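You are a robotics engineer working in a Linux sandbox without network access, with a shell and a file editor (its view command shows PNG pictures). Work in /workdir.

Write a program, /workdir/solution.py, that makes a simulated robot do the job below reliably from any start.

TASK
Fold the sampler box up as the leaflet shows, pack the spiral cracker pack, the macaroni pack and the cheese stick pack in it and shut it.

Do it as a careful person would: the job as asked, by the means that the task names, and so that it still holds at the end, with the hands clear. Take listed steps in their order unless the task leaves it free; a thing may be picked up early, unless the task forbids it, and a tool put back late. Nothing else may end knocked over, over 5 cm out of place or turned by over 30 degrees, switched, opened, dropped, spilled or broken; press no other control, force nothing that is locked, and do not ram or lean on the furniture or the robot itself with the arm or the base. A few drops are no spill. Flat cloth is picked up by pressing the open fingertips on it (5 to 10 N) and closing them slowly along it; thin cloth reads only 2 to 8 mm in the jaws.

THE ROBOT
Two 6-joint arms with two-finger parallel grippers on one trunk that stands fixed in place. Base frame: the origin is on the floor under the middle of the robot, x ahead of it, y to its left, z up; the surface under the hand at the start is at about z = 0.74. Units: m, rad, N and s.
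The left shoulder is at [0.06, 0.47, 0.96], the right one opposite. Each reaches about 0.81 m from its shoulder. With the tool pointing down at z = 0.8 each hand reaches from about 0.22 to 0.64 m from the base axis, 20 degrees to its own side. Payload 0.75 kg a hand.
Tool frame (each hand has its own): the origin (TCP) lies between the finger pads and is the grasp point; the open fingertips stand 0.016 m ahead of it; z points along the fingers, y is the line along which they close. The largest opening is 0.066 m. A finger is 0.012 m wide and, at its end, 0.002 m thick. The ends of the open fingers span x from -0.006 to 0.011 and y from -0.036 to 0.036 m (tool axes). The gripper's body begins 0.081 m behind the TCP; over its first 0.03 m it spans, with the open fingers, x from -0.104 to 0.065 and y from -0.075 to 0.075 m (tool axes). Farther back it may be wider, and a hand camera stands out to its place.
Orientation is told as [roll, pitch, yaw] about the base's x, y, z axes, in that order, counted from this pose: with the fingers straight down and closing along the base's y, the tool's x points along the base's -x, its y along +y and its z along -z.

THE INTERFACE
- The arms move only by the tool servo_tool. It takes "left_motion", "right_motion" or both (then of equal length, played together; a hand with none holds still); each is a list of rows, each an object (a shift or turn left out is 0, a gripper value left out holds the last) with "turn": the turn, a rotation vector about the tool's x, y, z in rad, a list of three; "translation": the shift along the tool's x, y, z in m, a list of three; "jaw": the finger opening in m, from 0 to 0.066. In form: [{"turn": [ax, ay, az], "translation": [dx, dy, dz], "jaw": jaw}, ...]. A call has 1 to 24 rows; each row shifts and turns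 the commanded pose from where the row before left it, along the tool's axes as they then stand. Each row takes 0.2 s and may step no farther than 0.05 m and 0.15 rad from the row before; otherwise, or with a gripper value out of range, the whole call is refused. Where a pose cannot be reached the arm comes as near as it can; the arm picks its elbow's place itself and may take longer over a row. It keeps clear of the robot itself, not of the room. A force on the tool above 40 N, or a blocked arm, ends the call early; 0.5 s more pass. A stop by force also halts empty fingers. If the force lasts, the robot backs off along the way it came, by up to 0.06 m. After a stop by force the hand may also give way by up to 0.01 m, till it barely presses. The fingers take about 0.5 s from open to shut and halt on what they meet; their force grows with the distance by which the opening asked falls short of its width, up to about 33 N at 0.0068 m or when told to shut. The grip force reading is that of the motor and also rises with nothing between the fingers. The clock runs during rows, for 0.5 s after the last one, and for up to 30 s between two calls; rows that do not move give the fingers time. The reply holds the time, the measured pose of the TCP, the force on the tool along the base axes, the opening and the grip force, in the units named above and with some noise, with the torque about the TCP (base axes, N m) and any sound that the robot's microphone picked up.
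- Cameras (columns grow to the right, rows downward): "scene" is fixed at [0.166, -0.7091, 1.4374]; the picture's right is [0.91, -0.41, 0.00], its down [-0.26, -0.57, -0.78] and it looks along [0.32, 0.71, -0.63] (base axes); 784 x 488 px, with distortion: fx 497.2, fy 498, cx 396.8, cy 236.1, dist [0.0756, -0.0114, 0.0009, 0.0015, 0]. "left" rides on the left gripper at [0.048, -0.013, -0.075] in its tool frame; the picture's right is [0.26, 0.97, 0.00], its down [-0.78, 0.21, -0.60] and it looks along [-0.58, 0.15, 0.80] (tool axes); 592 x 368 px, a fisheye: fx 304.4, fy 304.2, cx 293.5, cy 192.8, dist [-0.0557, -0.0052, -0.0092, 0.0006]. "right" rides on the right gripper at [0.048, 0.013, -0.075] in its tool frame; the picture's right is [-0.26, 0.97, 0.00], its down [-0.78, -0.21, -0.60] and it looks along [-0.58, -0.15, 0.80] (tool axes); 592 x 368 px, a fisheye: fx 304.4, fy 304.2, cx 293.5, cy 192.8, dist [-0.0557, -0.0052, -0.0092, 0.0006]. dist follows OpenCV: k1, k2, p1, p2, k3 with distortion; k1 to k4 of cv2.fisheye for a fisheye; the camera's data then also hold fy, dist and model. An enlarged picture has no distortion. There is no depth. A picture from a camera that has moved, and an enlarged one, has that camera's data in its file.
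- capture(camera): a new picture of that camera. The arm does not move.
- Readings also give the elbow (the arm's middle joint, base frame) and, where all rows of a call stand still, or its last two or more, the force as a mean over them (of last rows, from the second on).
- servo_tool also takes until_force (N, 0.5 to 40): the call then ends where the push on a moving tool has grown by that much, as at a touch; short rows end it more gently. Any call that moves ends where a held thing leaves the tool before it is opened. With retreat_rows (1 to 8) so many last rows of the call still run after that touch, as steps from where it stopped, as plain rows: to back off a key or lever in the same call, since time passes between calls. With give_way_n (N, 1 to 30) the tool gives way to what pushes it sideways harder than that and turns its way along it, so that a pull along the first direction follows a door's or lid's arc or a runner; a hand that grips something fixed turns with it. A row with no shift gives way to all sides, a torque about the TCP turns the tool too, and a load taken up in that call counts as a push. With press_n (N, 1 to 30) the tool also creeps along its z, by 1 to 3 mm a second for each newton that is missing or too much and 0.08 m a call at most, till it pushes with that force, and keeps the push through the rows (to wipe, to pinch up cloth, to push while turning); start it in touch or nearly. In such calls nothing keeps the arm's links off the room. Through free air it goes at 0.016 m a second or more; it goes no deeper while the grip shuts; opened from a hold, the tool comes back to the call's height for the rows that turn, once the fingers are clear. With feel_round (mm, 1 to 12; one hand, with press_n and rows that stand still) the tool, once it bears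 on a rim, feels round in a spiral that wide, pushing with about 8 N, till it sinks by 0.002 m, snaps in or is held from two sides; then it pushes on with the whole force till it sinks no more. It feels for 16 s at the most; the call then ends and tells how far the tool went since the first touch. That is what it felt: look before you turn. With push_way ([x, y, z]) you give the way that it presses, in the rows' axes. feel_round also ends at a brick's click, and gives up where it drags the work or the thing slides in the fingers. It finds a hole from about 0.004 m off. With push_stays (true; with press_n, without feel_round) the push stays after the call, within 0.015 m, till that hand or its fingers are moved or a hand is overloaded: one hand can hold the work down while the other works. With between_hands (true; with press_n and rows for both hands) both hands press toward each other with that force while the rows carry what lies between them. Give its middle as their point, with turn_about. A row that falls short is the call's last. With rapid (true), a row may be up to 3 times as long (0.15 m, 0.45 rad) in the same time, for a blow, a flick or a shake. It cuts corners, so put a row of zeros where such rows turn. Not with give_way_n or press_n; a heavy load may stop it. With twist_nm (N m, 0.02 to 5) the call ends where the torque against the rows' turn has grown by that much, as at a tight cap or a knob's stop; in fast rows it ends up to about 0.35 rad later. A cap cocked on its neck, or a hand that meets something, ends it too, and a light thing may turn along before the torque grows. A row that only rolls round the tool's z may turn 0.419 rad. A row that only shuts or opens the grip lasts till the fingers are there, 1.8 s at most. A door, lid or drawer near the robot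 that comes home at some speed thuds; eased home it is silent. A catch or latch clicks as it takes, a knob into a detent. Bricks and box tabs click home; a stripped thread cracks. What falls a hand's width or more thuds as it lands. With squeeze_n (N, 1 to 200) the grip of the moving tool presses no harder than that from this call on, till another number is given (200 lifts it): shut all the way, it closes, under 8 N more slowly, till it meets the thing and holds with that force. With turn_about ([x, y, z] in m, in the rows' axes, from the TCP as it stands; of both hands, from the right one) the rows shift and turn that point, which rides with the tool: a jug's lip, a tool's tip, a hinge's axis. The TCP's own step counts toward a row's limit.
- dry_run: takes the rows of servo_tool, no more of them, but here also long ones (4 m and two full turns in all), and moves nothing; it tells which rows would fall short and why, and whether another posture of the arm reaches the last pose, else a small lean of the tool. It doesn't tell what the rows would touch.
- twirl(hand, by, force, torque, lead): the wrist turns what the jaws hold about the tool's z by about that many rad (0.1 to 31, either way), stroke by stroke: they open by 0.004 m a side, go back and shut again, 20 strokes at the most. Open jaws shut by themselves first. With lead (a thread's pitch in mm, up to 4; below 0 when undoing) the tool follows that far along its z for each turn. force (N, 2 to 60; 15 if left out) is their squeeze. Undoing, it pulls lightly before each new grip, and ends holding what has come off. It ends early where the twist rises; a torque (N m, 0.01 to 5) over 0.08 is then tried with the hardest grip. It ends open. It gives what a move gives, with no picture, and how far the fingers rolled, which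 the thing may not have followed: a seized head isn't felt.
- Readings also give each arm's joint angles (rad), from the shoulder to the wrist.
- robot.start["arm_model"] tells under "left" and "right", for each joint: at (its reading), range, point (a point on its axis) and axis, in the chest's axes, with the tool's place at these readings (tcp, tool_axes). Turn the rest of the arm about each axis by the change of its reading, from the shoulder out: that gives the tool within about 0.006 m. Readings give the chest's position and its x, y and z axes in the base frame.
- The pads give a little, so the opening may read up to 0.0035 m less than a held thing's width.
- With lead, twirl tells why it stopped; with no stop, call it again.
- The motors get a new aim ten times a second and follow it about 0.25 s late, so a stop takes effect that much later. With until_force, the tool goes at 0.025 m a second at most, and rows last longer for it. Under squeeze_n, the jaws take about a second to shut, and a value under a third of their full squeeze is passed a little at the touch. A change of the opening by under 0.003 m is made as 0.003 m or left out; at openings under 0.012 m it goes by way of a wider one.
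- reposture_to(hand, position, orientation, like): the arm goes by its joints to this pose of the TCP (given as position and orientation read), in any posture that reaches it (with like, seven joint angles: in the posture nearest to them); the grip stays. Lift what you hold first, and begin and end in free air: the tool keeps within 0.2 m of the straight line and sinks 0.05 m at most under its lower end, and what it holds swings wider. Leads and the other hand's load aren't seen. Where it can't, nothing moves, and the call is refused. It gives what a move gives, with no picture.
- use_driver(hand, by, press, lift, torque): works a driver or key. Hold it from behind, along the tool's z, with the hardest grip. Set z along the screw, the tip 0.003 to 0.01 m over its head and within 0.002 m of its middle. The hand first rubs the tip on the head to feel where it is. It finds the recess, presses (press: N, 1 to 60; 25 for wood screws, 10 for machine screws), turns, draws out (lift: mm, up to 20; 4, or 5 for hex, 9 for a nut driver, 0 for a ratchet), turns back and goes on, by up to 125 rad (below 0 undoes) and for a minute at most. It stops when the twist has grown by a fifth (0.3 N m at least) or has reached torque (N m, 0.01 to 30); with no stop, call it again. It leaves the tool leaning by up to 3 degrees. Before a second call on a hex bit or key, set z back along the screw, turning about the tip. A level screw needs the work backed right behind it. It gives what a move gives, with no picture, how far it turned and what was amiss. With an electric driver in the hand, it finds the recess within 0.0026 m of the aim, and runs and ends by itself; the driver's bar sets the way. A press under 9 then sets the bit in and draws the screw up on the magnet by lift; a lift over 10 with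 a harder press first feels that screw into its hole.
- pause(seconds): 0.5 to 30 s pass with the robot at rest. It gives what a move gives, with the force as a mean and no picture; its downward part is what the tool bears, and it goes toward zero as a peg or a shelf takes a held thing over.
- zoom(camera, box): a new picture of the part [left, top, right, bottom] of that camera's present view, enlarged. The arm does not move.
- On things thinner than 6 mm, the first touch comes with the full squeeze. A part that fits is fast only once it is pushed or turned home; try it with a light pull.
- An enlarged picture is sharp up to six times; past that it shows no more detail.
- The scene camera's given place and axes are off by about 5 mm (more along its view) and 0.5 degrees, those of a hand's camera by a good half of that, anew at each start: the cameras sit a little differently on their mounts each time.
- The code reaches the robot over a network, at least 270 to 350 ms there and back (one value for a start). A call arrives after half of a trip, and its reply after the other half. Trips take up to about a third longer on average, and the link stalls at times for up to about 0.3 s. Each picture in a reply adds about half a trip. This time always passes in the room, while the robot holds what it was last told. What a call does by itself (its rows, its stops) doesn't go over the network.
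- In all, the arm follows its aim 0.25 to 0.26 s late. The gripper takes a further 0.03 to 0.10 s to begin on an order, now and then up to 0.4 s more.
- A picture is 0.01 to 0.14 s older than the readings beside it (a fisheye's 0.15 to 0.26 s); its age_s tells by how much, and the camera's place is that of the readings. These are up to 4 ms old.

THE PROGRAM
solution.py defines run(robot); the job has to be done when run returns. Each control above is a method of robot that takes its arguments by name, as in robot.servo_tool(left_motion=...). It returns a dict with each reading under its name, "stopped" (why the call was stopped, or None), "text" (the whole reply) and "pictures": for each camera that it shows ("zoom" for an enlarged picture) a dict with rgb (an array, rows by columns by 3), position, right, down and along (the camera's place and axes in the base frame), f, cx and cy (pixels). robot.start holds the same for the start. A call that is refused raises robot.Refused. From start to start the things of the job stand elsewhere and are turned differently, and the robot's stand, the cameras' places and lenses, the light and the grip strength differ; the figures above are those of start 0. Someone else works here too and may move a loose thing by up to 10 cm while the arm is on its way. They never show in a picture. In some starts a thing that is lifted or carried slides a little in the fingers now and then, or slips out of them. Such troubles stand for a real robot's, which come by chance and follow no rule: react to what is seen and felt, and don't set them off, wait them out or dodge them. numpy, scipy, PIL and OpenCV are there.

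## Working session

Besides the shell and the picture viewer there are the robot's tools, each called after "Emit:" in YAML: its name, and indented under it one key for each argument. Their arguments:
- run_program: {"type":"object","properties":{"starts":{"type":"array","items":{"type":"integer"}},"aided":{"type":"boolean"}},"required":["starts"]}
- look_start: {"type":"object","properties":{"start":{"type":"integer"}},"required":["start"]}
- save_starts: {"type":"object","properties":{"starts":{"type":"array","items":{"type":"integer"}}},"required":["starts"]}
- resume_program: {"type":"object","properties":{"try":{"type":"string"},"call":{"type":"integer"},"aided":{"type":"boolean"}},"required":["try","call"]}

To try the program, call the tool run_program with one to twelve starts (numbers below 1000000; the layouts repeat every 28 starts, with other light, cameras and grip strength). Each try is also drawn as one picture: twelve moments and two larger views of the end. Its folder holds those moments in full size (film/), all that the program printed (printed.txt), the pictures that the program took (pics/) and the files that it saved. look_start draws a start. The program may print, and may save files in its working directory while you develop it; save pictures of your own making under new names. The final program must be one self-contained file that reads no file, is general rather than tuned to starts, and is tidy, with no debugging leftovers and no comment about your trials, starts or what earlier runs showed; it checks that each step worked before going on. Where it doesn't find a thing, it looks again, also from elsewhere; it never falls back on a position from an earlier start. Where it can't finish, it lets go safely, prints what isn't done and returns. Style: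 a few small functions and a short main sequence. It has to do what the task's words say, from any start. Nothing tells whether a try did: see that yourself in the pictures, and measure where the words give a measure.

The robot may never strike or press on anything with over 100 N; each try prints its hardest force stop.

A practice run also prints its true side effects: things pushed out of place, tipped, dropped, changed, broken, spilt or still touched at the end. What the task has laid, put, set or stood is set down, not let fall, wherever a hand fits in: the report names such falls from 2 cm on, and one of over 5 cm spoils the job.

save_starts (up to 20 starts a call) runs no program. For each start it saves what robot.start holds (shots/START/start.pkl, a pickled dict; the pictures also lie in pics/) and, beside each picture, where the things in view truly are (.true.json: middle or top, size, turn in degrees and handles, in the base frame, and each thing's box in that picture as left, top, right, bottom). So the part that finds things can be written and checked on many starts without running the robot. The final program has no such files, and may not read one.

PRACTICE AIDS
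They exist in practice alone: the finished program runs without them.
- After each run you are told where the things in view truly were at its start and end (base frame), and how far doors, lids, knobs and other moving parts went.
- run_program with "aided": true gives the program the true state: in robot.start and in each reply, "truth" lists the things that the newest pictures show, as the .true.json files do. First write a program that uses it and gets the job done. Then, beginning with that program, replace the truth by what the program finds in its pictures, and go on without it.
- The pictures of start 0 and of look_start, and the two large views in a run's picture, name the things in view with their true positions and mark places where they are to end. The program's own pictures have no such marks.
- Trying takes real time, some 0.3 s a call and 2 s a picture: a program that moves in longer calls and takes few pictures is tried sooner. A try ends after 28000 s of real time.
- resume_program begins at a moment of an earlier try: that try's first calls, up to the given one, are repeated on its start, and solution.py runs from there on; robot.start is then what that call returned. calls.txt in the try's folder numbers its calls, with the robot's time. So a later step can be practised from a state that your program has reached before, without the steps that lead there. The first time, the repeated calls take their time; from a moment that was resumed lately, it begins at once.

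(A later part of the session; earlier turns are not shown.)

View /workdir/pics/lasts_117.png

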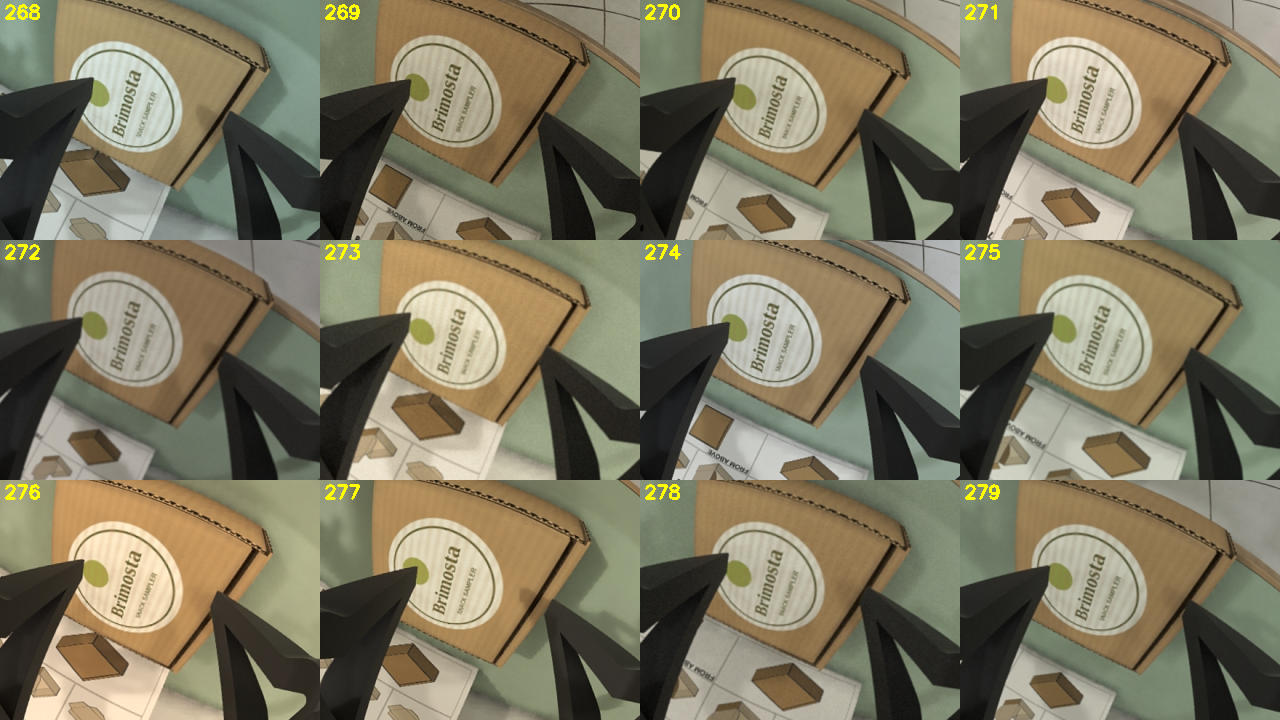

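Emit:
run_program:
  starts: [280,281,282,283,284,285,286,287,288,289,290,291]

```text
start 280: the program ran to its end; ended at 1230 s after 552 calls; force stops 0; side effects: none; picture: runs/118_start280/film.png
truly, at the start (base frame, m): sampler box middle [0.502, 0.015, 0.741], turned 178.0 degrees; spiral cracker pack middle [0.637, 0.355, 0.754], turned -7.0 degrees; sampler box inside top [0.502, 0.014, 0.743], turned 178.0 degrees; macaroni pack middle [0.499, 0.334, 0.754], turned 33.0 degrees; cheese stick pack middle [0.508, -0.405, 0.754], turned -83.0 degrees; sampler box right front ear middle [0.393, 0.126, 0.741], turned to -0.0 degrees (shut 90.0, open 0.0); sampler box wall top middle [0.506, 0.152, 0.741], turned to -0.0 degrees (shut 90.0, open 0.0); sampler box inner wall middle [0.506, 0.18, 0.741], turned to -0.0 degrees (shut 90.0, open 0.0); sampler box front wall middle [0.505, 0.123, 0.741], turned to -0.0 degrees (shut 90.0, open 0.0); sampler box right side middle [0.39, 0.018, 0.741], turned to 0.0 degrees (shut 90.0, open 0.0); sampler box right back ear middle [0.387, -0.088, 0.741], turned to 0.0 degrees (shut 90.0, open 0.0); sampler box left front ear middle [0.617, 0.12, 0.741], turned to -0.0 degrees (shut 90.0, open 0.0); sampler box right lid wing middle [0.395, -0.194, 0.741], turned to 0.0 degrees (shut 90.0, open 0.0); sampler box left side middle [0.614, 0.012, 0.741], turned to 0.0 degrees (shut 90.0, open 0.0); sampler box back wall middle [0.499, -0.092, 0.741], turned to -0.0 degrees (shut 90.0, open 0.0); sampler box lid middle [0.496, -0.194, 0.741], turned to 0.0 degrees (shut 90.0, open 0.0)
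truly, at the end (base frame, m): sampler box inside top [0.402, 0.036, 0.743], turned -180.0 degrees; sampler box wall top middle [0.401, 0.116, 0.792], turned to 91.3 degrees (shut 90.0, open 0.0); sampler box front wall middle [0.401, 0.12, 0.767], turned to 89.5 degrees (shut 90.0, open 0.0); sampler box inner wall middle [0.401, 0.112, 0.767], turned to 87.9 degrees (shut 90.0, open 0.0); sampler box lid flap middle [0.401, 0.108, 0.766], turned to 85.4 degrees (shut 90.0, open 0.0)
truly, parts that move: sampler box right front ear turns from 90 (shut) to 0 (open) degrees: -0 at the start, -77.2 to 158.2 on the way, 89.6 at the end; sampler box wall top turns from 90 (shut) to 0 (open) degrees: -0 at the start, -0.6 to 93.6 on the way, 91.3 at the end; sampler box inner wall turns from 90 (shut) to 0 (open) degrees: -0 at the start, -0 to 132.6 on the way, 87.9 at the end; sampler box front wall turns from 90 (shut) to 0 (open) degrees: -0 at the start, -4.3 to 90.7 on the way, 89.5 at the end; sampler box right side turns from 90 (shut) to 0 (open) degrees: 0 at the start, 0 to 160.5 on the way, 91.4 at the end; sampler box right back ear turns from 90 (shut) to 0 (open) degrees: 0 at the start, -77.1 to 156.9 on the way, 89.5 at the end; sampler box left front ear turns from 90 (shut) to 0 (open) degrees: -0 at the start, -78.5 to 156.4 on the way, 89.6 at the end; sampler box right lid wing turns from 90 (shut) to 0 (open) degrees: 0 at the start, 0 to 172 on the way, 96.6 at the end
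The box is folded, packed and shut.

start 281: the program ran to its end; ended at 1094 s after 397 calls; force stops 0; side effects: none; picture: runs/118_start281/film.png
truly, at the start (base frame, m): sampler box middle [0.476, 0.129, 0.741], turned 164.0 degrees; spiral cracker pack middle [0.59, 0.436, 0.754], turned -41.0 degrees; sampler box inside top [0.476, 0.127, 0.743], turned 164.0 degrees; macaroni pack middle [0.681, 0.303, 0.754], turned 14.0 degrees; cheese stick pack middle [0.41, -0.349, 0.754], turned 105.0 degrees; sampler box right lid wing middle [0.321, -0.048, 0.741], turned to 0.0 degrees (shut 90.0, open 0.0); sampler box right back ear middle [0.34, 0.056, 0.741], turned to 0.0 degrees (shut 90.0, open 0.0); sampler box right front ear middle [0.397, 0.263, 0.741], turned to -0.0 degrees (shut 90.0, open 0.0); sampler box right side middle [0.368, 0.159, 0.741], turned to 0.0 degrees (shut 90.0, open 0.0); sampler box lid middle [0.42, -0.073, 0.741], turned to 0.0 degrees (shut 90.0, open 0.0); sampler box lid flap middle [0.393, -0.167, 0.741], turned to 0.0 degrees (shut 90.0, open 0.0); sampler box back wall middle [0.447, 0.026, 0.741], turned to -0.0 degrees (shut 90.0, open 0.0); sampler box front wall middle [0.505, 0.232, 0.741], turned to -0.0 degrees (shut 90.0, open 0.0); sampler box wall top middle [0.513, 0.26, 0.741], turned to -0.0 degrees (shut 90.0, open 0.0); sampler box inner wall middle [0.521, 0.287, 0.741], turned to -0.0 degrees (shut 90.0, open 0.0); sampler box left lid wing middle [0.517, -0.103, 0.741], turned to 0.0 degrees (shut 90.0, open 0.0)
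truly, at the end (base frame, m): sampler box middle [0.476, 0.129, 0.741], turned 164.0 degrees; spiral cracker pack middle [0.59, 0.436, 0.754], turned -41.0 degrees; sampler box inside top [0.476, 0.127, 0.743], turned 164.0 degrees; macaroni pack middle [0.681, 0.303, 0.754], turned 14.0 degrees; cheese stick pack middle [0.41, -0.349, 0.754], turned 105.0 degrees; sampler box right front ear middle [0.397, 0.263, 0.741], turned to -0.0 degrees (shut 90.0, open 0.0); sampler box inner wall middle [0.521, 0.287, 0.741], turned to -0.0 degrees (shut 90.0, open 0.0); sampler box wall top middle [0.513, 0.26, 0.741], turned to -0.0 degrees (shut 90.0, open 0.0); sampler box lid flap middle [0.393, -0.167, 0.741], turned to 0.0 degrees (shut 90.0, open 0.0); sampler box right side middle [0.368, 0.159, 0.741], turned to 0.0 degrees (shut 90.0, open 0.0); sampler box front wall middle [0.505, 0.232, 0.741], turned to -0.0 degrees (shut 90.0, open 0.0)
truly, parts that move: sampler box right lid wing turns from 90 (shut) to 0 (open) degrees: 0 at the start, 0 to 0 on the way, 0 at the end; sampler box right back ear turns from 90 (shut) to 0 (open) degrees: 0 at the start, 0 to 0 on the way, 0 at the end; sampler box right front ear turns from 90 (shut) to 0 (open) degrees: -0 at the start, -0 to -0 on the way, -0 at the end; sampler box right side turns from 90 (shut) to 0 (open) degrees: 0 at the start, 0 to 0 on the way, 0 at the end; sampler box lid turns from 90 (shut) to 0 (open) degrees: 0 at the start, 0 to 0 on the way, 0 at the end; sampler box lid flap turns from 90 (shut) to 0 (open) degrees: 0 at the start, 0 to 0 on the way, 0 at the end; sampler box back wall turns from 90 (shut) to 0 (open) degrees: -0 at the start, -0 to -0 on the way, -0 at the end; sampler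 box front wall turns from 90 (shut) to 0 (open) degrees: -0 at the start, -0 to -0 on the way, -0 at the end
Stopped: the spiral cracker pack cannot be found. Not done: find the packs; fold the far side up; fold the near side up; fold the far front ear in; fold the near front ear in; fold the far back ear in; fold the near back ear in; raise the front wall; roll the inner wall over; fold the back wall and the flap; fold the far wing in; fold the near wing in; put the spiral cracker pack in; put the macaroni pack in; put the cheese stick pack in; raise the lid; shut the lid

start 282: the program ran to its end; ended at 1277 s after 560 calls; force stops 0; side effects: none; picture: runs/118_start282/film.png
truly, at the start (base frame, m): sampler box middle [0.416, 0.107, 0.741], turned 174.0 degrees; spiral cracker pack middle [0.521, 0.359, 0.754], turned 42.0 degrees; sampler box inside top [0.416, 0.105, 0.743], turned 174.0 degrees; macaroni pack middle [0.348, 0.376, 0.754], turned 84.0 degrees; cheese stick pack middle [0.416, -0.406, 0.754], turned 28.0 degrees; sampler box back wall middle [0.404, 0.0, 0.741], turned to -0.0 degrees (shut 90.0, open 0.0); sampler box right back ear middle [0.293, 0.013, 0.741], turned to 0.0 degrees (shut 90.0, open 0.0); sampler box lid middle [0.393, -0.101, 0.741], turned to 0.0 degrees (shut 90.0, open 0.0); sampler box right lid wing middle [0.292, -0.093, 0.741], turned to 0.0 degrees (shut 90.0, open 0.0); sampler box inner wall middle [0.434, 0.271, 0.741], turned to -0.0 degrees (shut 90.0, open 0.0); sampler box right side middle [0.304, 0.119, 0.741], turned to 0.0 degrees (shut 90.0, open 0.0); sampler box leaflet middle [0.639, -0.026, 0.89], turned -89.0 degrees; sampler box lid flap middle [0.383, -0.198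, 0.741], turned to 0.0 degrees (shut 90.0, open 0.0); sampler box left lid wing middle [0.494, -0.115, 0.741], turned to 0.0 degrees (shut 90.0, open 0.0); sampler box wall top middle [0.431, 0.242, 0.741], turned to -0.0 degrees (shut 90.0, open 0.0); sampler box left back ear middle [0.516, -0.011, 0.741], turned to 0.0 degrees (shut 90.0, open 0.0)
truly, at the end (base frame, m): sampler box inside top [0.411, 0.033, 0.743], turned 180.0 degrees; sampler box wall top middle [0.412, 0.113, 0.792], turned to 91.5 degrees (shut 90.0, open 0.0); sampler box front wall middle [0.412, 0.117, 0.767], turned to 89.5 degrees (shut 90.0, open 0.0); sampler box inner wall middle [0.412, 0.109, 0.767], turned to 87.7 degrees (shut 90.0, open 0.0); sampler box lid flap middle [0.412, 0.105, 0.767], turned to 85.6 degrees (shut 90.0, open 0.0)
truly, parts that move: sampler box back wall turns from 90 (shut) to 0 (open) degrees: -0 at the start, -5.6 to 90.6 on the way, 87.7 at the end; sampler box right back ear turns from 90 (shut) to 0 (open) degrees: 0 at the start, -76.6 to 156.6 on the way, 89.5 at the end; sampler box lid turns from 90 (shut) to 0 (open) degrees: 0 at the start, -1.2 to 94.1 on the way, 94.1 at the end; sampler box right lid wing turns from 90 (shut) to 0 (open) degrees: 0 at the start, 0 to 172 on the way, 96.7 at the end; sampler box inner wall turns from 90 (shut) to 0 (open) degrees: -0 at the start, -0 to 133.1 on the way, 87.7 at the end; sampler box right side turns from 90 (shut) to 0 (open) degrees: 0 at the start, 0 to 160.3 on the way, 91.3 at the end; sampler box lid flap turns from 90 (shut) to 0 (open) degrees: 0 at the start, 0 to 115.1 on the way, 85.6 at the end; sampler box left lid wing turns from 90 (shut) to 0 (open) degrees: 0 at the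 start, 0 to 172 on the way, 96.9 at the end
The box is folded, packed and shut.

start 283: the program ran to its end; ended at 1236 s after 573 calls; force stops 0; side effects: none; picture: runs/118_start283/film.png
truly, at the start (base frame, m): sampler box middle [0.459, 0.007, 0.741], turned 175.0 degrees; spiral cracker pack middle [0.48, 0.269, 0.754], turned 117.0 degrees; sampler box inside top [0.459, 0.005, 0.743], turned 175.0 degrees; macaroni pack middle [0.611, 0.24, 0.754], turned 41.0 degrees; cheese stick pack middle [0.573, -0.493, 0.754], turned -37.0 degrees; sampler box right front ear middle [0.357, 0.124, 0.741], turned to -0.0 degrees (shut 90.0, open 0.0); sampler box right side middle [0.347, 0.017, 0.741], turned to 0.0 degrees (shut 90.0, open 0.0); sampler box front wall middle [0.469, 0.114, 0.741], turned to -0.0 degrees (shut 90.0, open 0.0); sampler box wall top middle [0.471, 0.142, 0.741], turned to -0.0 degrees (shut 90.0, open 0.0); sampler box inner wall middle [0.474, 0.171, 0.741], turned to -0.0 degrees (shut 90.0, open 0.0); sampler box right back ear middle [0.338, -0.09, 0.741], turned to 0.0 degrees (shut 90.0, open 0.0); sampler box right lid wing middle [0.339, -0.196, 0.741], turned to 0.0 degrees (shut 90.0, open 0.0); sampler box back wall middle [0.45, -0.1, 0.741], turned to -0.0 degrees (shut 90.0, open 0.0); sampler box left front ear middle [0.58, 0.104, 0.741], turned to -0.0 degrees (shut 90.0, open 0.0); sampler box left side middle [0.571, -0.003, 0.741], turned to 0.0 degrees (shut 90.0, open 0.0); sampler box lid middle [0.44, -0.202, 0.741], turned to 0.0 degrees (shut 90.0, open 0.0)
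truly, at the end (base frame, m): sampler box inside top [0.41, 0.03, 0.743], turned -179.0 degrees; sampler box wall top middle [0.409, 0.111, 0.792], turned to 91.6 degrees (shut 90.0, open 0.0); sampler box front wall middle [0.409, 0.114, 0.767], turned to 89.5 degrees (shut 90.0, open 0.0); sampler box lid flap middle [0.409, 0.102, 0.773], turned to 87.8 degrees (shut 90.0, open 0.0); sampler box inner wall middle [0.409, 0.107, 0.767], turned to 87.6 degrees (shut 90.0, open 0.0)
truly, parts that move: sampler box right front ear turns from 90 (shut) to 0 (open) degrees: -0 at the start, -76.7 to 158.2 on the way, 89.6 at the end; sampler box right side turns from 90 (shut) to 0 (open) degrees: 0 at the start, 0 to 160.4 on the way, 91.5 at the end; sampler box front wall turns from 90 (shut) to 0 (open) degrees: -0 at the start, -5.8 to 90.6 on the way, 89.5 at the end; sampler box wall top turns from 90 (shut) to 0 (open) degrees: -0 at the start, -0.5 to 93.5 on the way, 91.6 at the end; sampler box inner wall turns from 90 (shut) to 0 (open) degrees: -0 at the start, -0 to 133.7 on the way, 87.6 at the end; sampler box right back ear turns from 90 (shut) to 0 (open) degrees: 0 at the start, -76.7 to 155.5 on the way, 89.5 at the end; sampler box right lid wing turns from 90 (shut) to 0 (open) degrees: 0 at the start, 0 to 172 on the way, 96.4 at the end; sampler box back wall turns from 90 (shut) to 0 (open) degrees: -0 at the start, -5.4 to 90.6 on the way, 87.5 at the end
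The box is folded, packed and shut.

start 284: the program ran to its end; ended at 1286 s after 583 calls; force stops 0; side effects: none; picture: runs/118_start284/film.png
truly, at the start (base frame, m): sampler box middle [0.445, 0.183, 0.741], turned -164.0 degrees; spiral cracker pack middle [0.666, 0.355, 0.754], turned -43.0 degrees; sampler box inside top [0.446, 0.182, 0.743], turned -164.0 degrees; macaroni pack middle [0.415, 0.472, 0.754], turned -105.0 degrees; cheese stick pack middle [0.501, -0.322, 0.754], turned 153.0 degrees; sampler box right back ear middle [0.367, 0.05, 0.741], turned to 0.0 degrees (shut 90.0, open 0.0); sampler box right lid wing middle [0.406, -0.049, 0.741], turned to 0.0 degrees (shut 90.0, open 0.0); sampler box right side middle [0.337, 0.153, 0.741], turned to 0.0 degrees (shut 90.0, open 0.0); sampler box back wall middle [0.475, 0.08, 0.741], turned to -0.0 degrees (shut 90.0, open 0.0); sampler box inner wall middle [0.4, 0.342, 0.741], turned to -0.0 degrees (shut 90.0, open 0.0); sampler box lid middle [0.502, -0.018, 0.741], turned to 0.0 degrees (shut 90.0, open 0.0); sampler box wall top middle [0.408, 0.314, 0.741], turned to -0.0 degrees (shut 90.0, open 0.0); sampler box front wall middle [0.416, 0.287, 0.741], turned to -0.0 degrees (shut 90.0, open 0.0); sampler box right front ear middle [0.308, 0.256, 0.741], turned to -0.0 degrees (shut 90.0, open 0.0); sampler box left front ear middle [0.524, 0.317, 0.741], turned to -0.0 degrees (shut 90.0, open 0.0); sampler box lid flap middle [0.529, -0.112, 0.741], turned to 0.0 degrees (shut 90.0, open 0.0)
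truly, at the end (base frame, m): sampler box middle [0.402, 0.029, 0.741], turned 179.0 degrees; sampler box inside top [0.402, 0.027, 0.743], turned 179.0 degrees; sampler box wall top middle [0.403, 0.107, 0.792], turned to 92.7 degrees (shut 90.0, open 0.0); sampler box front wall middle [0.403, 0.11, 0.767], turned to 89.5 degrees (shut 90.0, open 0.0); sampler box inner wall middle [0.403, 0.103, 0.767], turned to 86.5 degrees (shut 90.0, open 0.0); sampler box lid flap middle [0.403, 0.099, 0.769], turned to 86.6 degrees (shut 90.0, open 0.0)
truly, parts that move: sampler box right back ear turns from 90 (shut) to 0 (open) degrees: 0 at the start, -76.1 to 156.8 on the way, 89.5 at the end; sampler box right lid wing turns from 90 (shut) to 0 (open) degrees: 0 at the start, 0 to 172 on the way, 96.2 at the end; sampler box right side turns from 90 (shut) to 0 (open) degrees: 0 at the start, 0 to 160.2 on the way, 91.1 at the end; sampler box back wall turns from 90 (shut) to 0 (open) degrees: -0 at the start, -6.7 to 90.6 on the way, 87.6 at the end; sampler box inner wall turns from 90 (shut) to 0 (open) degrees: -0 at the start, -0 to 133.3 on the way, 86.5 at the end; sampler box lid turns from 90 (shut) to 0 (open) degrees: 0 at the start, -1.3 to 93.1 on the way, 93.1 at the end; sampler box wall top turns from 90 (shut) to 0 (open) degrees: -0 at the start, -0.3 to 94.9 on the way, 92.7 at the end; sampler box front wall turns from 90 (shut) to 0 (open) degrees: -0 at the start, -7.4 to 90.7 on the way, 89.5 at the end
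The box is folded, packed and shut.

start 285: the program ran to its end; ended at 1359 s after 602 calls; force stops 0; side effects: none; picture: runs/118_start285/film.png
truly, at the start (base frame, m): sampler box middle [0.452, 0.142, 0.741], turned 174.0 degrees; spiral cracker pack middle [0.49, 0.548, 0.754], turned 75.0 degrees; sampler box inside top [0.452, 0.141, 0.743], turned 174.0 degrees; macaroni pack middle [0.518, 0.401, 0.754], turned -160.0 degrees; cheese stick pack middle [0.518, -0.262, 0.754], turned -4.0 degrees; sampler box right back ear middle [0.33, 0.047, 0.741], turned to 0.0 degrees (shut 90.0, open 0.0); sampler box right lid wing middle [0.33, -0.059, 0.741], turned to 0.0 degrees (shut 90.0, open 0.0); sampler box right side middle [0.34, 0.154, 0.741], turned to 0.0 degrees (shut 90.0, open 0.0); sampler box back wall middle [0.441, 0.036, 0.741], turned to -0.0 degrees (shut 90.0, open 0.0); sampler box lid middle [0.431, -0.066, 0.741], turned to 0.0 degrees (shut 90.0, open 0.0); sampler box lid flap middle [0.421, -0.163, 0.741], turned to 0.0 degrees (shut 90.0, open 0.0); sampler box right front ear middle [0.351, 0.26, 0.741], turned to -0.0 degrees (shut 90.0, open 0.0); sampler box inner wall middle [0.468, 0.306, 0.741], turned to -0.0 degrees (shut 90.0, open 0.0); sampler box wall top middle [0.465, 0.278, 0.741], turned to -0.0 degrees (shut 90.0, open 0.0); sampler box left lid wing middle [0.532, -0.079, 0.741], turned to 0.0 degrees (shut 90.0, open 0.0); sampler box front wall middle [0.462, 0.249, 0.741], turned to -0.0 degrees (shut 90.0, open 0.0)
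truly, at the end (base frame, m): sampler box inside top [0.391, 0.025, 0.743], turned 178.0 degrees; sampler box wall top middle [0.394, 0.106, 0.792], turned to 92.4 degrees (shut 90.0, open 0.0); sampler box front wall middle [0.395, 0.109, 0.767], turned to 89.5 degrees (shut 90.0, open 0.0); sampler box inner wall middle [0.394, 0.102, 0.767], turned to 86.8 degrees (shut 90.0, open 0.0); sampler box lid flap middle [0.394, 0.097, 0.772], turned to 87.4 degrees (shut 90.0, open 0.0)
truly, parts that move: sampler box right back ear turns from 90 (shut) to 0 (open) degrees: 0 at the start, -77.4 to 158.7 on the way, 89.8 at the end; sampler box right lid wing turns from 90 (shut) to 0 (open) degrees: 0 at the start, 0 to 172 on the way, 96.6 at the end; sampler box right side turns from 90 (shut) to 0 (open) degrees: 0 at the start, 0 to 160.6 on the way, 91.3 at the end; sampler box back wall turns from 90 (shut) to 0 (open) degrees: -0 at the start, -7.1 to 90.6 on the way, 87.5 at the end; sampler box lid turns from 90 (shut) to 0 (open) degrees: 0 at the start, -2.5 to 92.3 on the way, 92.3 at the end; sampler box lid flap turns from 90 (shut) to 0 (open) degrees: 0 at the start, 0 to 115.6 on the way, 87.4 at the end; sampler box right front ear turns from 90 (shut) to 0 (open) degrees: -0 at the start, -77.4 to 156.9 on the way, 89.6 at the end; sampler box inner wall turns from 90 (shut) to 0 (open) degrees: -0 at the start, -0 to 132.7 on the way, 86.8 at the end
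The box is folded, packed and shut.

start 286: the program ran to its end; ended at 1345 s after 596 calls; force stops 0; side effects: none; picture: runs/118_start286/film.png
truly, at the start (base frame, m): sampler box middle [0.385, 0.039, 0.741], turned 160.0 degrees; spiral cracker pack middle [0.582, 0.267, 0.754], turned -46.0 degrees; sampler box inside top [0.385, 0.037, 0.743], turned 160.0 degrees; macaroni pack middle [0.48, 0.376, 0.754], turned 177.0 degrees; cheese stick pack middle [0.398, -0.479, 0.754], turned 118.0 degrees; sampler box back wall middle [0.348, -0.062, 0.741], turned to -0.0 degrees (shut 90.0, open 0.0); sampler box lid middle [0.312, -0.157, 0.741], turned to -0.0 degrees (shut 90.0, open 0.0); sampler box left back ear middle [0.453, -0.1, 0.741], turned to 0.0 degrees (shut 90.0, open 0.0); sampler box right back ear middle [0.243, -0.022, 0.741], turned to 0.0 degrees (shut 90.0, open 0.0); sampler box left lid wing middle [0.407, -0.196, 0.741], turned to 0.0 degrees (shut 90.0, open 0.0); sampler box right lid wing middle [0.216, -0.125, 0.741], turned to 0.0 degrees (shut 90.0, open 0.0); sampler box left side middle [0.491, 0.0, 0.741], turned to -0.0 degrees (shut 90.0, open 0.0); sampler box right front ear middle [0.318, 0.179, 0.741], turned to -0.0 degrees (shut 90.0, open 0.0); sampler box right side middle [0.28, 0.078, 0.741], turned to -0.0 degrees (shut 90.0, open 0.0); sampler box leaflet middle [0.635, -0.061, 0.89], turned -91.0 degrees; sampler box lid flap middle [0.278, -0.249, 0.741], turned to 0.0 degrees (shut 90.0, open 0.0)
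truly, at the end (base frame, m): sampler box inside top [0.418, 0.033, 0.743], turned -180.0 degrees; sampler box wall top middle [0.417, 0.113, 0.792], turned to 91.9 degrees (shut 90.0, open 0.0); sampler box front wall middle [0.417, 0.116, 0.767], turned to 89.4 degrees (shut 90.0, open 0.0); sampler box inner wall middle [0.417, 0.109, 0.767], turned to 87.3 degrees (shut 90.0, open 0.0); sampler box lid flap middle [0.417, 0.105, 0.769], turned to 86.4 degrees (shut 90.0, open 0.0)
truly, parts that move: sampler box back wall turns from 90 (shut) to 0 (open) degrees: -0 at the start, -6.1 to 90.6 on the way, 87.6 at the end; sampler box lid turns from 90 (shut) to 0 (open) degrees: -0 at the start, -1.1 to 93.3 on the way, 93.3 at the end; sampler box left back ear turns from 90 (shut) to 0 (open) degrees: 0 at the start, -77.5 to 159.3 on the way, 94.3 at the end; sampler box right back ear turns from 90 (shut) to 0 (open) degrees: 0 at the start, -75.1 to 157.3 on the way, 89.7 at the end; sampler box left lid wing turns from 90 (shut) to 0 (open) degrees: 0 at the start, 0 to 172 on the way, 97.1 at the end; sampler box right lid wing turns from 90 (shut) to 0 (open) degrees: 0 at the start, 0 to 172 on the way, 96.9 at the end; sampler box left side turns from 90 (shut) to 0 (open) degrees: -0 at the start, -0 to 160.6 on the way, 89.7 at the end; sampler box right front ear turns from 90 (shut) to 0 (open) degrees: -0 at the start, -75.1 to 156.2 on the way, 89.6 at the end
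The box is folded, packed and shut.

start 287: the program ran to its end; ended at 1356 s after 626 calls; force stops 1, the hardest at 40 N; side effects: none; picture: runs/118_start287/film.png
truly, at the start (base frame, m): sampler box middle [0.344, 0.078, 0.741], turned -167.0 degrees; spiral cracker pack middle [0.472, 0.289, 0.754], turned 16.0 degrees; sampler box inside top [0.344, 0.076, 0.743], turned -167.0 degrees; macaroni pack middle [0.364, 0.372, 0.754], turned -55.0 degrees; cheese stick pack middle [0.377, -0.351, 0.754], turned 70.0 degrees; sampler box back wall middle [0.367, -0.027, 0.741], turned to -0.0 degrees (shut 90.0, open 0.0); sampler box lid middle [0.39, -0.127, 0.741], turned to 0.0 degrees (shut 90.0, open 0.0); sampler box leaflet middle [0.585, -0.039, 0.89], turned -92.0 degrees; sampler box right back ear middle [0.258, -0.051, 0.741], turned to 0.0 degrees (shut 90.0, open 0.0); sampler box left front ear middle [0.43, 0.207, 0.741], turned to -0.0 degrees (shut 90.0, open 0.0); sampler box inner wall middle [0.308, 0.238, 0.741], turned to -0.0 degrees (shut 90.0, open 0.0); sampler box right lid wing middle [0.291, -0.152, 0.741], turned to 0.0 degrees (shut 90.0, open 0.0); sampler box wall top middle [0.314, 0.211, 0.741], turned to -0.0 degrees (shut 90.0, open 0.0); sampler box front wall middle [0.32, 0.182, 0.741], turned to -0.0 degrees (shut 90.0, open 0.0); sampler box left back ear middle [0.476, -0.002, 0.741], turned to 0.0 degrees (shut 90.0, open 0.0); sampler box left lid wing middle [0.49, -0.107, 0.741], turned to 0.0 degrees (shut 90.0, open 0.0)
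truly, at the end (base frame, m): sampler box middle [0.408, 0.032, 0.741], turned 180.0 degrees; sampler box inside top [0.408, 0.03, 0.743], turned 180.0 degrees; sampler box wall top middle [0.409, 0.11, 0.792], turned to 92.3 degrees (shut 90.0, open 0.0); sampler box front wall middle [0.409, 0.114, 0.767], turned to 89.5 degrees (shut 90.0, open 0.0); sampler box inner wall middle [0.408, 0.106, 0.767], turned to 86.9 degrees (shut 90.0, open 0.0); sampler box lid flap middle [0.408, 0.102, 0.771], turned to 87.2 degrees (shut 90.0, open 0.0)
truly, parts that move: sampler box back wall turns from 90 (shut) to 0 (open) degrees: -0 at the start, -6 to 90.6 on the way, 87.5 at the end; sampler box lid turns from 90 (shut) to 0 (open) degrees: 0 at the start, -2.6 to 92.5 on the way, 92.5 at the end; sampler box right back ear turns from 90 (shut) to 0 (open) degrees: 0 at the start, -76.5 to 157.8 on the way, 89.5 at the end; sampler box left front ear turns from 90 (shut) to 0 (open) degrees: -0 at the start, -77.7 to 156 on the way, 89.6 at the end; sampler box inner wall turns from 90 (shut) to 0 (open) degrees: -0 at the start, -0 to 131.5 on the way, 86.9 at the end; sampler box right lid wing turns from 90 (shut) to 0 (open) degrees: 0 at the start, 0 to 172 on the way, 96.5 at the end; sampler box wall top turns from 90 (shut) to 0 (open) degrees: -0 at the start, -0.7 to 94.6 on the way, 92.3 at the end; sampler box front wall turns from 90 (shut) to 0 (open) degrees: -0 at the start, -4.3 to 90.6 on the way, 89.5 at the end
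The box is folded, packed and shut.

start 288: the program ran to its end; ended at 1265 s after 564 calls; force stops 0; side effects: none; picture: runs/118_start288/film.png
truly, at the start (base frame, m): sampler box middle [0.348, 0.095, 0.741], turned 167.0 degrees; spiral cracker pack middle [0.516, 0.351, 0.754], turned -19.0 degrees; sampler box inside top [0.347, 0.093, 0.743], turned 167.0 degrees; macaroni pack middle [0.402, 0.356, 0.754], turned 22.0 degrees; cheese stick pack middle [0.45, -0.382, 0.754], turned -127.0 degrees; sampler box back wall middle [0.324, -0.01, 0.741], turned to -0.0 degrees (shut 90.0, open 0.0); sampler box lid middle [0.301, -0.109, 0.741], turned to -0.0 degrees (shut 90.0, open 0.0); sampler box left back ear middle [0.433, -0.034, 0.741], turned to 0.0 degrees (shut 90.0, open 0.0); sampler box left lid wing middle [0.4, -0.135, 0.741], turned to 0.0 degrees (shut 90.0, open 0.0); sampler box right lid wing middle [0.201, -0.09, 0.741], turned to 0.0 degrees (shut 90.0, open 0.0); sampler box leaflet middle [0.592, 0.058, 0.89], turned -91.0 degrees; sampler box right back ear middle [0.215, 0.015, 0.741], turned to 0.0 degrees (shut 90.0, open 0.0); sampler box lid flap middle [0.279, -0.204, 0.741], turned to 0.0 degrees (shut 90.0, open 0.0); sampler box left side middle [0.457, 0.07, 0.741], turned to 0.0 degrees (shut 90.0, open 0.0); sampler box inner wall middle [0.384, 0.255, 0.741], turned to -0.0 degrees (shut 90.0, open 0.0); sampler box wall top middle [0.378, 0.227, 0.741], turned to -0.0 degrees (shut 90.0, open 0.0)
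truly, at the end (base frame, m): sampler box inside top [0.401, 0.03, 0.743], turned 179.0 degrees; sampler box wall top middle [0.402, 0.11, 0.792], turned to 92.9 degrees (shut 90.0, open 0.0); sampler box front wall middle [0.402, 0.114, 0.767], turned to 89.5 degrees (shut 90.0, open 0.0); sampler box inner wall middle [0.402, 0.106, 0.767], turned to 86.3 degrees (shut 90.0, open 0.0); sampler box lid flap middle [0.402, 0.102, 0.768], turned to 86.0 degrees (shut 90.0, open 0.0)
truly, parts that move: sampler box back wall turns from 90 (shut) to 0 (open) degrees: -0 at the start, -5.7 to 90.6 on the way, 87.6 at the end; sampler box lid turns from 90 (shut) to 0 (open) degrees: -0 at the start, -2.9 to 93.8 on the way, 93.8 at the end; sampler box left back ear turns from 90 (shut) to 0 (open) degrees: 0 at the start, -78.8 to 158.7 on the way, 93.8 at the end; sampler box left lid wing turns from 90 (shut) to 0 (open) degrees: 0 at the start, 0 to 172 on the way, 96.9 at the end; sampler box right lid wing turns from 90 (shut) to 0 (open) degrees: 0 at the start, 0 to 172 on the way, 96.7 at the end; sampler box right back ear turns from 90 (shut) to 0 (open) degrees: 0 at the start, -75.1 to 158.7 on the way, 89.6 at the end; sampler box lid flap turns from 90 (shut) to 0 (open) degrees: 0 at the start, 0 to 116.2 on the way, 86 at the end; sampler box left side turns from 90 (shut) to 0 (open) degrees: 0 at the start, 0 to 161 on the way, 91.4 at the end
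The box is folded, packed and shut.

start 289: the program ran to its end; ended at 1174 s after 545 calls; force stops 0; side effects: none; picture: runs/118_start289/film.png
truly, at the start (base frame, m): sampler box middle [0.387, 0.097, 0.741], turned 165.0 degrees; spiral cracker pack middle [0.55, 0.375, 0.754], turned -70.0 degrees; sampler box inside top [0.387, 0.095, 0.743], turned 165.0 degrees; macaroni pack middle [0.376, 0.387, 0.754], turned -83.0 degrees; cheese stick pack middle [0.485, -0.405, 0.754], turned 74.0 degrees; sampler box lid middle [0.333, -0.105, 0.741], turned to 0.0 degrees (shut 90.0, open 0.0); sampler box back wall middle [0.359, -0.007, 0.741], turned to -0.0 degrees (shut 90.0, open 0.0); sampler box left lid wing middle [0.43, -0.135, 0.741], turned to 0.0 degrees (shut 90.0, open 0.0); sampler box right lid wing middle [0.234, -0.082, 0.741], turned to 0.0 degrees (shut 90.0, open 0.0); sampler box lid flap middle [0.308, -0.199, 0.741], turned to 0.0 degrees (shut 90.0, open 0.0); sampler box left back ear middle [0.468, -0.035, 0.741], turned to 0.0 degrees (shut 90.0, open 0.0); sampler box right back ear middle [0.251, 0.023, 0.741], turned to 0.0 degrees (shut 90.0, open 0.0); sampler box right front ear middle [0.306, 0.23, 0.741], turned to -0.0 degrees (shut 90.0, open 0.0); sampler box wall top middle [0.422, 0.229, 0.741], turned to -0.0 degrees (shut 90.0, open 0.0); sampler box front wall middle [0.415, 0.201, 0.741], turned to -0.0 degrees (shut 90.0, open 0.0); sampler box inner wall middle [0.429, 0.256, 0.741], turned to -0.0 degrees (shut 90.0, open 0.0)
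truly, at the end (base frame, m): sampler box inside top [0.415, 0.035, 0.743], turned 179.0 degrees; sampler box wall top middle [0.417, 0.116, 0.792], turned to 92.3 degrees (shut 90.0, open 0.0); sampler box front wall middle [0.417, 0.119, 0.767], turned to 89.5 degrees (shut 90.0, open 0.0); sampler box inner wall middle [0.416, 0.112, 0.767], turned to 86.9 degrees (shut 90.0, open 0.0); sampler box lid flap middle [0.416, 0.107, 0.767], turned to 85.8 degrees (shut 90.0, open 0.0)
truly, parts that move: sampler box lid turns from 90 (shut) to 0 (open) degrees: 0 at the start, -1.6 to 94 on the way, 94 at the end; sampler box back wall turns from 90 (shut) to 0 (open) degrees: -0 at the start, -5.7 to 90.6 on the way, 87.7 at the end; sampler box left lid wing turns from 90 (shut) to 0 (open) degrees: 0 at the start, 0 to 172 on the way, 96.6 at the end; sampler box right lid wing turns from 90 (shut) to 0 (open) degrees: 0 at the start, 0 to 172 on the way, 96.2 at the end; sampler box lid flap turns from 90 (shut) to 0 (open) degrees: 0 at the start, 0 to 117.5 on the way, 85.8 at the end; sampler box left back ear turns from 90 (shut) to 0 (open) degrees: 0 at the start, -77.7 to 159 on the way, 93.4 at the end; sampler box right back ear turns from 90 (shut) to 0 (open) degrees: 0 at the start, -76.7 to 158.1 on the way, 89.5 at the end; sampler box right front ear turns from 90 (shut) to 0 (open) degrees: -0 at the start, -76.8 to 154.7 on the way, 89.6 at the end
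The box is folded, packed and shut.

start 290: the program ran to its end; ended at 1325 s after 602 calls; force stops 0; side effects: none; picture: runs/118_start290/film.png
truly, at the start (base frame, m): sampler box middle [0.435, 0.093, 0.741], turned -167.0 degrees; spiral cracker pack middle [0.624, 0.341, 0.754], turned -168.0 degrees; sampler box inside top [0.435, 0.091, 0.743], turned -167.0 degrees; macaroni pack middle [0.444, 0.378, 0.754], turned -162.0 degrees; cheese stick pack middle [0.38, -0.331, 0.754], turned 163.0 degrees; sampler box inner wall middle [0.398, 0.253, 0.741], turned to -0.0 degrees (shut 90.0, open 0.0); sampler box wall top middle [0.404, 0.225, 0.741], turned to -0.0 degrees (shut 90.0, open 0.0); sampler box left front ear middle [0.52, 0.222, 0.741], turned to -0.0 degrees (shut 90.0, open 0.0); sampler box right back ear middle [0.349, -0.036, 0.741], turned to 0.0 degrees (shut 90.0, open 0.0); sampler box front wall middle [0.411, 0.197, 0.741], turned to -0.0 degrees (shut 90.0, open 0.0); sampler box right side middle [0.325, 0.068, 0.741], turned to 0.0 degrees (shut 90.0, open 0.0); sampler box right lid wing middle [0.383, -0.137, 0.741], turned to 0.0 degrees (shut 90.0, open 0.0); sampler box back wall middle [0.458, -0.012, 0.741], turned to -0.0 degrees (shut 90.0, open 0.0); sampler box right front ear middle [0.301, 0.173, 0.741], turned to -0.0 degrees (shut 90.0, open 0.0); sampler box lid middle [0.481, -0.111, 0.741], turned to 0.0 degrees (shut 90.0, open 0.0); sampler box left side middle [0.544, 0.118, 0.741], turned to 0.0 degrees (shut 90.0, open 0.0)
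truly, at the end (base frame, m): sampler box inside top [0.41, 0.03, 0.743], turned 177.0 degrees; sampler box wall top middle [0.414, 0.11, 0.792], turned to 92.2 degrees (shut 90.0, open 0.0); sampler box front wall middle [0.414, 0.114, 0.767], turned to 89.5 degrees (shut 90.0, open 0.0); sampler box inner wall middle [0.414, 0.106, 0.767], turned to 87.0 degrees (shut 90.0, open 0.0); sampler box lid flap middle [0.414, 0.102, 0.767], turned to 85.7 degrees (shut 90.0, open 0.0)
truly, parts that move: sampler box inner wall turns from 90 (shut) to 0 (open) degrees: -0 at the start, -0 to 138.9 on the way, 87 at the end; sampler box wall top turns from 90 (shut) to 0 (open) degrees: -0 at the start, -0.4 to 94.3 on the way, 92.2 at the end; sampler box left front ear turns from 90 (shut) to 0 (open) degrees: -0 at the start, -77.9 to 157.7 on the way, 89.6 at the end; sampler box right back ear turns from 90 (shut) to 0 (open) degrees: 0 at the start, -75.5 to 158.3 on the way, 89.5 at the end; sampler box front wall turns from 90 (shut) to 0 (open) degrees: -0 at the start, -6.5 to 90.7 on the way, 89.5 at the end; sampler box right side turns from 90 (shut) to 0 (open) degrees: 0 at the start, 0 to 160 on the way, 91.3 at the end; sampler box right lid wing turns from 90 (shut) to 0 (open) degrees: 0 at the start, 0 to 172 on the way, 96.5 at the end; sampler box back wall turns from 90 (shut) to 0 (open) degrees: -0 at the start, -3.7 to 90.6 on the way, 87.7 at the end
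The box is folded, packed and shut.

start 291: the program ran to its end; ended at 1427 s after 633 calls; force stops 0; side effects: none; picture: runs/118_start291/film.png
truly, at the start (base frame, m): sampler box middle [0.332, 0.138, 0.741], turned 166.0 degrees; spiral cracker pack middle [0.491, 0.38, 0.754], turned -154.0 degrees; sampler box inside top [0.331, 0.136, 0.743], turned 166.0 degrees; macaroni pack middle [0.349, 0.496, 0.754], turned -29.0 degrees; cheese stick pack middle [0.324, -0.259, 0.754], turned -139.0 degrees; sampler box back wall middle [0.305, 0.034, 0.741], turned to -0.0 degrees (shut 90.0, open 0.0); sampler box lid middle [0.28, -0.065, 0.741], turned to -0.0 degrees (shut 90.0, open 0.0); sampler box right back ear middle [0.197, 0.062, 0.741], turned to 0.0 degrees (shut 90.0, open 0.0); sampler box right lid wing middle [0.181, -0.043, 0.741], turned to 0.0 degrees (shut 90.0, open 0.0); sampler box left back ear middle [0.414, 0.006, 0.741], turned to 0.0 degrees (shut 90.0, open 0.0); sampler box left lid wing middle [0.378, -0.094, 0.741], turned to 0.0 degrees (shut 90.0, open 0.0); sampler box right side middle [0.223, 0.165, 0.741], turned to -0.0 degrees (shut 90.0, open 0.0); sampler box lid flap middle [0.256, -0.159, 0.741], turned to 0.0 degrees (shut 90.0, open 0.0); sampler box left side middle [0.441, 0.11, 0.741], turned to -0.0 degrees (shut 90.0, open 0.0); sampler box leaflet middle [0.585, 0.047, 0.89], turned -91.0 degrees; sampler box front wall middle [0.359, 0.242, 0.741], turned to -0.0 degrees (shut 90.0, open 0.0)
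truly, at the end (base frame, m): sampler box inside top [0.41, 0.03, 0.743], turned 178.0 degrees; sampler box wall top middle [0.413, 0.111, 0.792], turned to 91.7 degrees (shut 90.0, open 0.0); sampler box front wall middle [0.413, 0.114, 0.767], turned to 89.5 degrees (shut 90.0, open 0.0); sampler box inner wall middle [0.413, 0.107, 0.767], turned to 87.5 degrees (shut 90.0, open 0.0); sampler box lid flap middle [0.413, 0.102, 0.77], turned to 86.7 degrees (shut 90.0, open 0.0)
truly, parts that move: sampler box back wall turns from 90 (shut) to 0 (open) degrees: -0 at the start, -6.2 to 90.6 on the way, 87.6 at the end; sampler box lid turns from 90 (shut) to 0 (open) degrees: -0 at the start, -1.5 to 93 on the way, 93 at the end; sampler box right back ear turns from 90 (shut) to 0 (open) degrees: 0 at the start, -72.7 to 156.4 on the way, 89.5 at the end; sampler box right lid wing turns from 90 (shut) to 0 (open) degrees: 0 at the start, 0 to 172 on the way, 96.5 at the end; sampler box left back ear turns from 90 (shut) to 0 (open) degrees: 0 at the start, -77.2 to 158.3 on the way, 93.3 at the end; sampler box left lid wing turns from 90 (shut) to 0 (open) degrees: 0 at the start, 0 to 172 on the way, 96.8 at the end; sampler box right side turns from 90 (shut) to 0 (open) degrees: -0 at the start, -0 to 159.1 on the way, 91.3 at the end; sampler box lid flap turns from 90 (shut) to 0 (open) degrees: 0 at the start, 0 to 114.3 on the way, 86.7 at the end
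The box is folded, packed and shut.
```

```bash
cd /workdir; md5sum solution.py; sed -n 1,40p solution.py; grep -n "#" solution.py | grep -v "# ------" | cut -c1-170; grep -n "print(\|truth\|import " solution.py
```

```text
01e25605e45fdb397cc63b007a821176  solution.py
"""Fold the sampler box up as its leaflet shows, pack the three snack packs in it and shut it.

Poses are 4x4 matrices in metres; a hand's pose is that of its fingertips.  Points on the box and jaw openings
are in millimetres and crease angles in degrees.  In the box's frame u runs across it, away from the robot,
v toward its front wall and z up.

Card springs back to about 0.6 of the angle it was held at, so every wall is bent well past upright.  The lid has
no catch: its flap is left springy and holds it shut from inside the front wall.
"""
from contextlib import suppress

import cv2
import numpy as np
from numpy import radians
from numpy.linalg import inv, norm
from scipy.spatial.distance import cdist
from scipy.spatial.transform import Rotation

TABLE = 0.74
TIP = 0.016
U, V, Z = np.eye(3)
DOWN = np.diag([-1.0, 1.0, -1.0])


class Trouble(Exception):
    """A step did not come out as it should."""


def require(condition, trouble):
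    if not condition:
        raise Trouble(trouble)


# ---------------------------------------------------------------------------------------------- geometry

def vec(*values):
    return np.array(values, float)


def unit(v):
120:PANELS = {  # parent, a point on the crease, the crease's axis, counter-clockwise outline on the flat blank
139:WORK_Y = 0.034  # where both hands reach every crease
141:LABELS = {  # each label's chroma less the table's, how far it may be off, and how bright it may be
146:FACES = {'label': (38, 28), 'side': (28, 38), 'bottom': (38, 28)}  # a pack's width and height with that face up
215:        self.limits[0, 2] = 0.3  # the elbow stays bent
219:        self.errors = np.zeros(18)  # joint offsets, the pose of the arm's foot, the pose of its camera
220:        self.holds = self.load = None  # where it pins the box; points of the pack that it carries
405:        self.colours = {}  # the table's colour in each camera
406:        self.edge = self.ends = self.leaflet = None  # the table's near edge and ends; the leaflet's foot and ends
474:CARD = vec(0.27, -0.17)  # the card's chroma less the table's
556:        self.backdrop = shrunk(np.float32(open_table[parts]), -1)  # the table and the leaflet, but no label or logo
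964:            with suppress(Trouble):  # a view from as near as the arm gets serves as well
1092:    with suppress(Trouble):  # where a finger jams, the box has come only part of the way
1391:        on_edge = arm.width < 32  # it needs no push, and a push would topple it
1667:              (65, 49, 25, 74, 66), (65, 49, 30, 78, 10), (73, 57, 34, 82, 66)]  # v, z, slant, lid angle, jaw
10:from contextlib import suppress
12:import cv2
13:import numpy as np
14:from numpy import radians
15:from numpy.linalg import inv, norm
16:from scipy.spatial.distance import cdist
17:from scipy.spatial.transform import Rotation
1740:        print('The box is folded, packed and shut.')
1742:        print(f'Stopped: {trouble}. Not done:', '; '.join(what for what, *_ in to_do))
```

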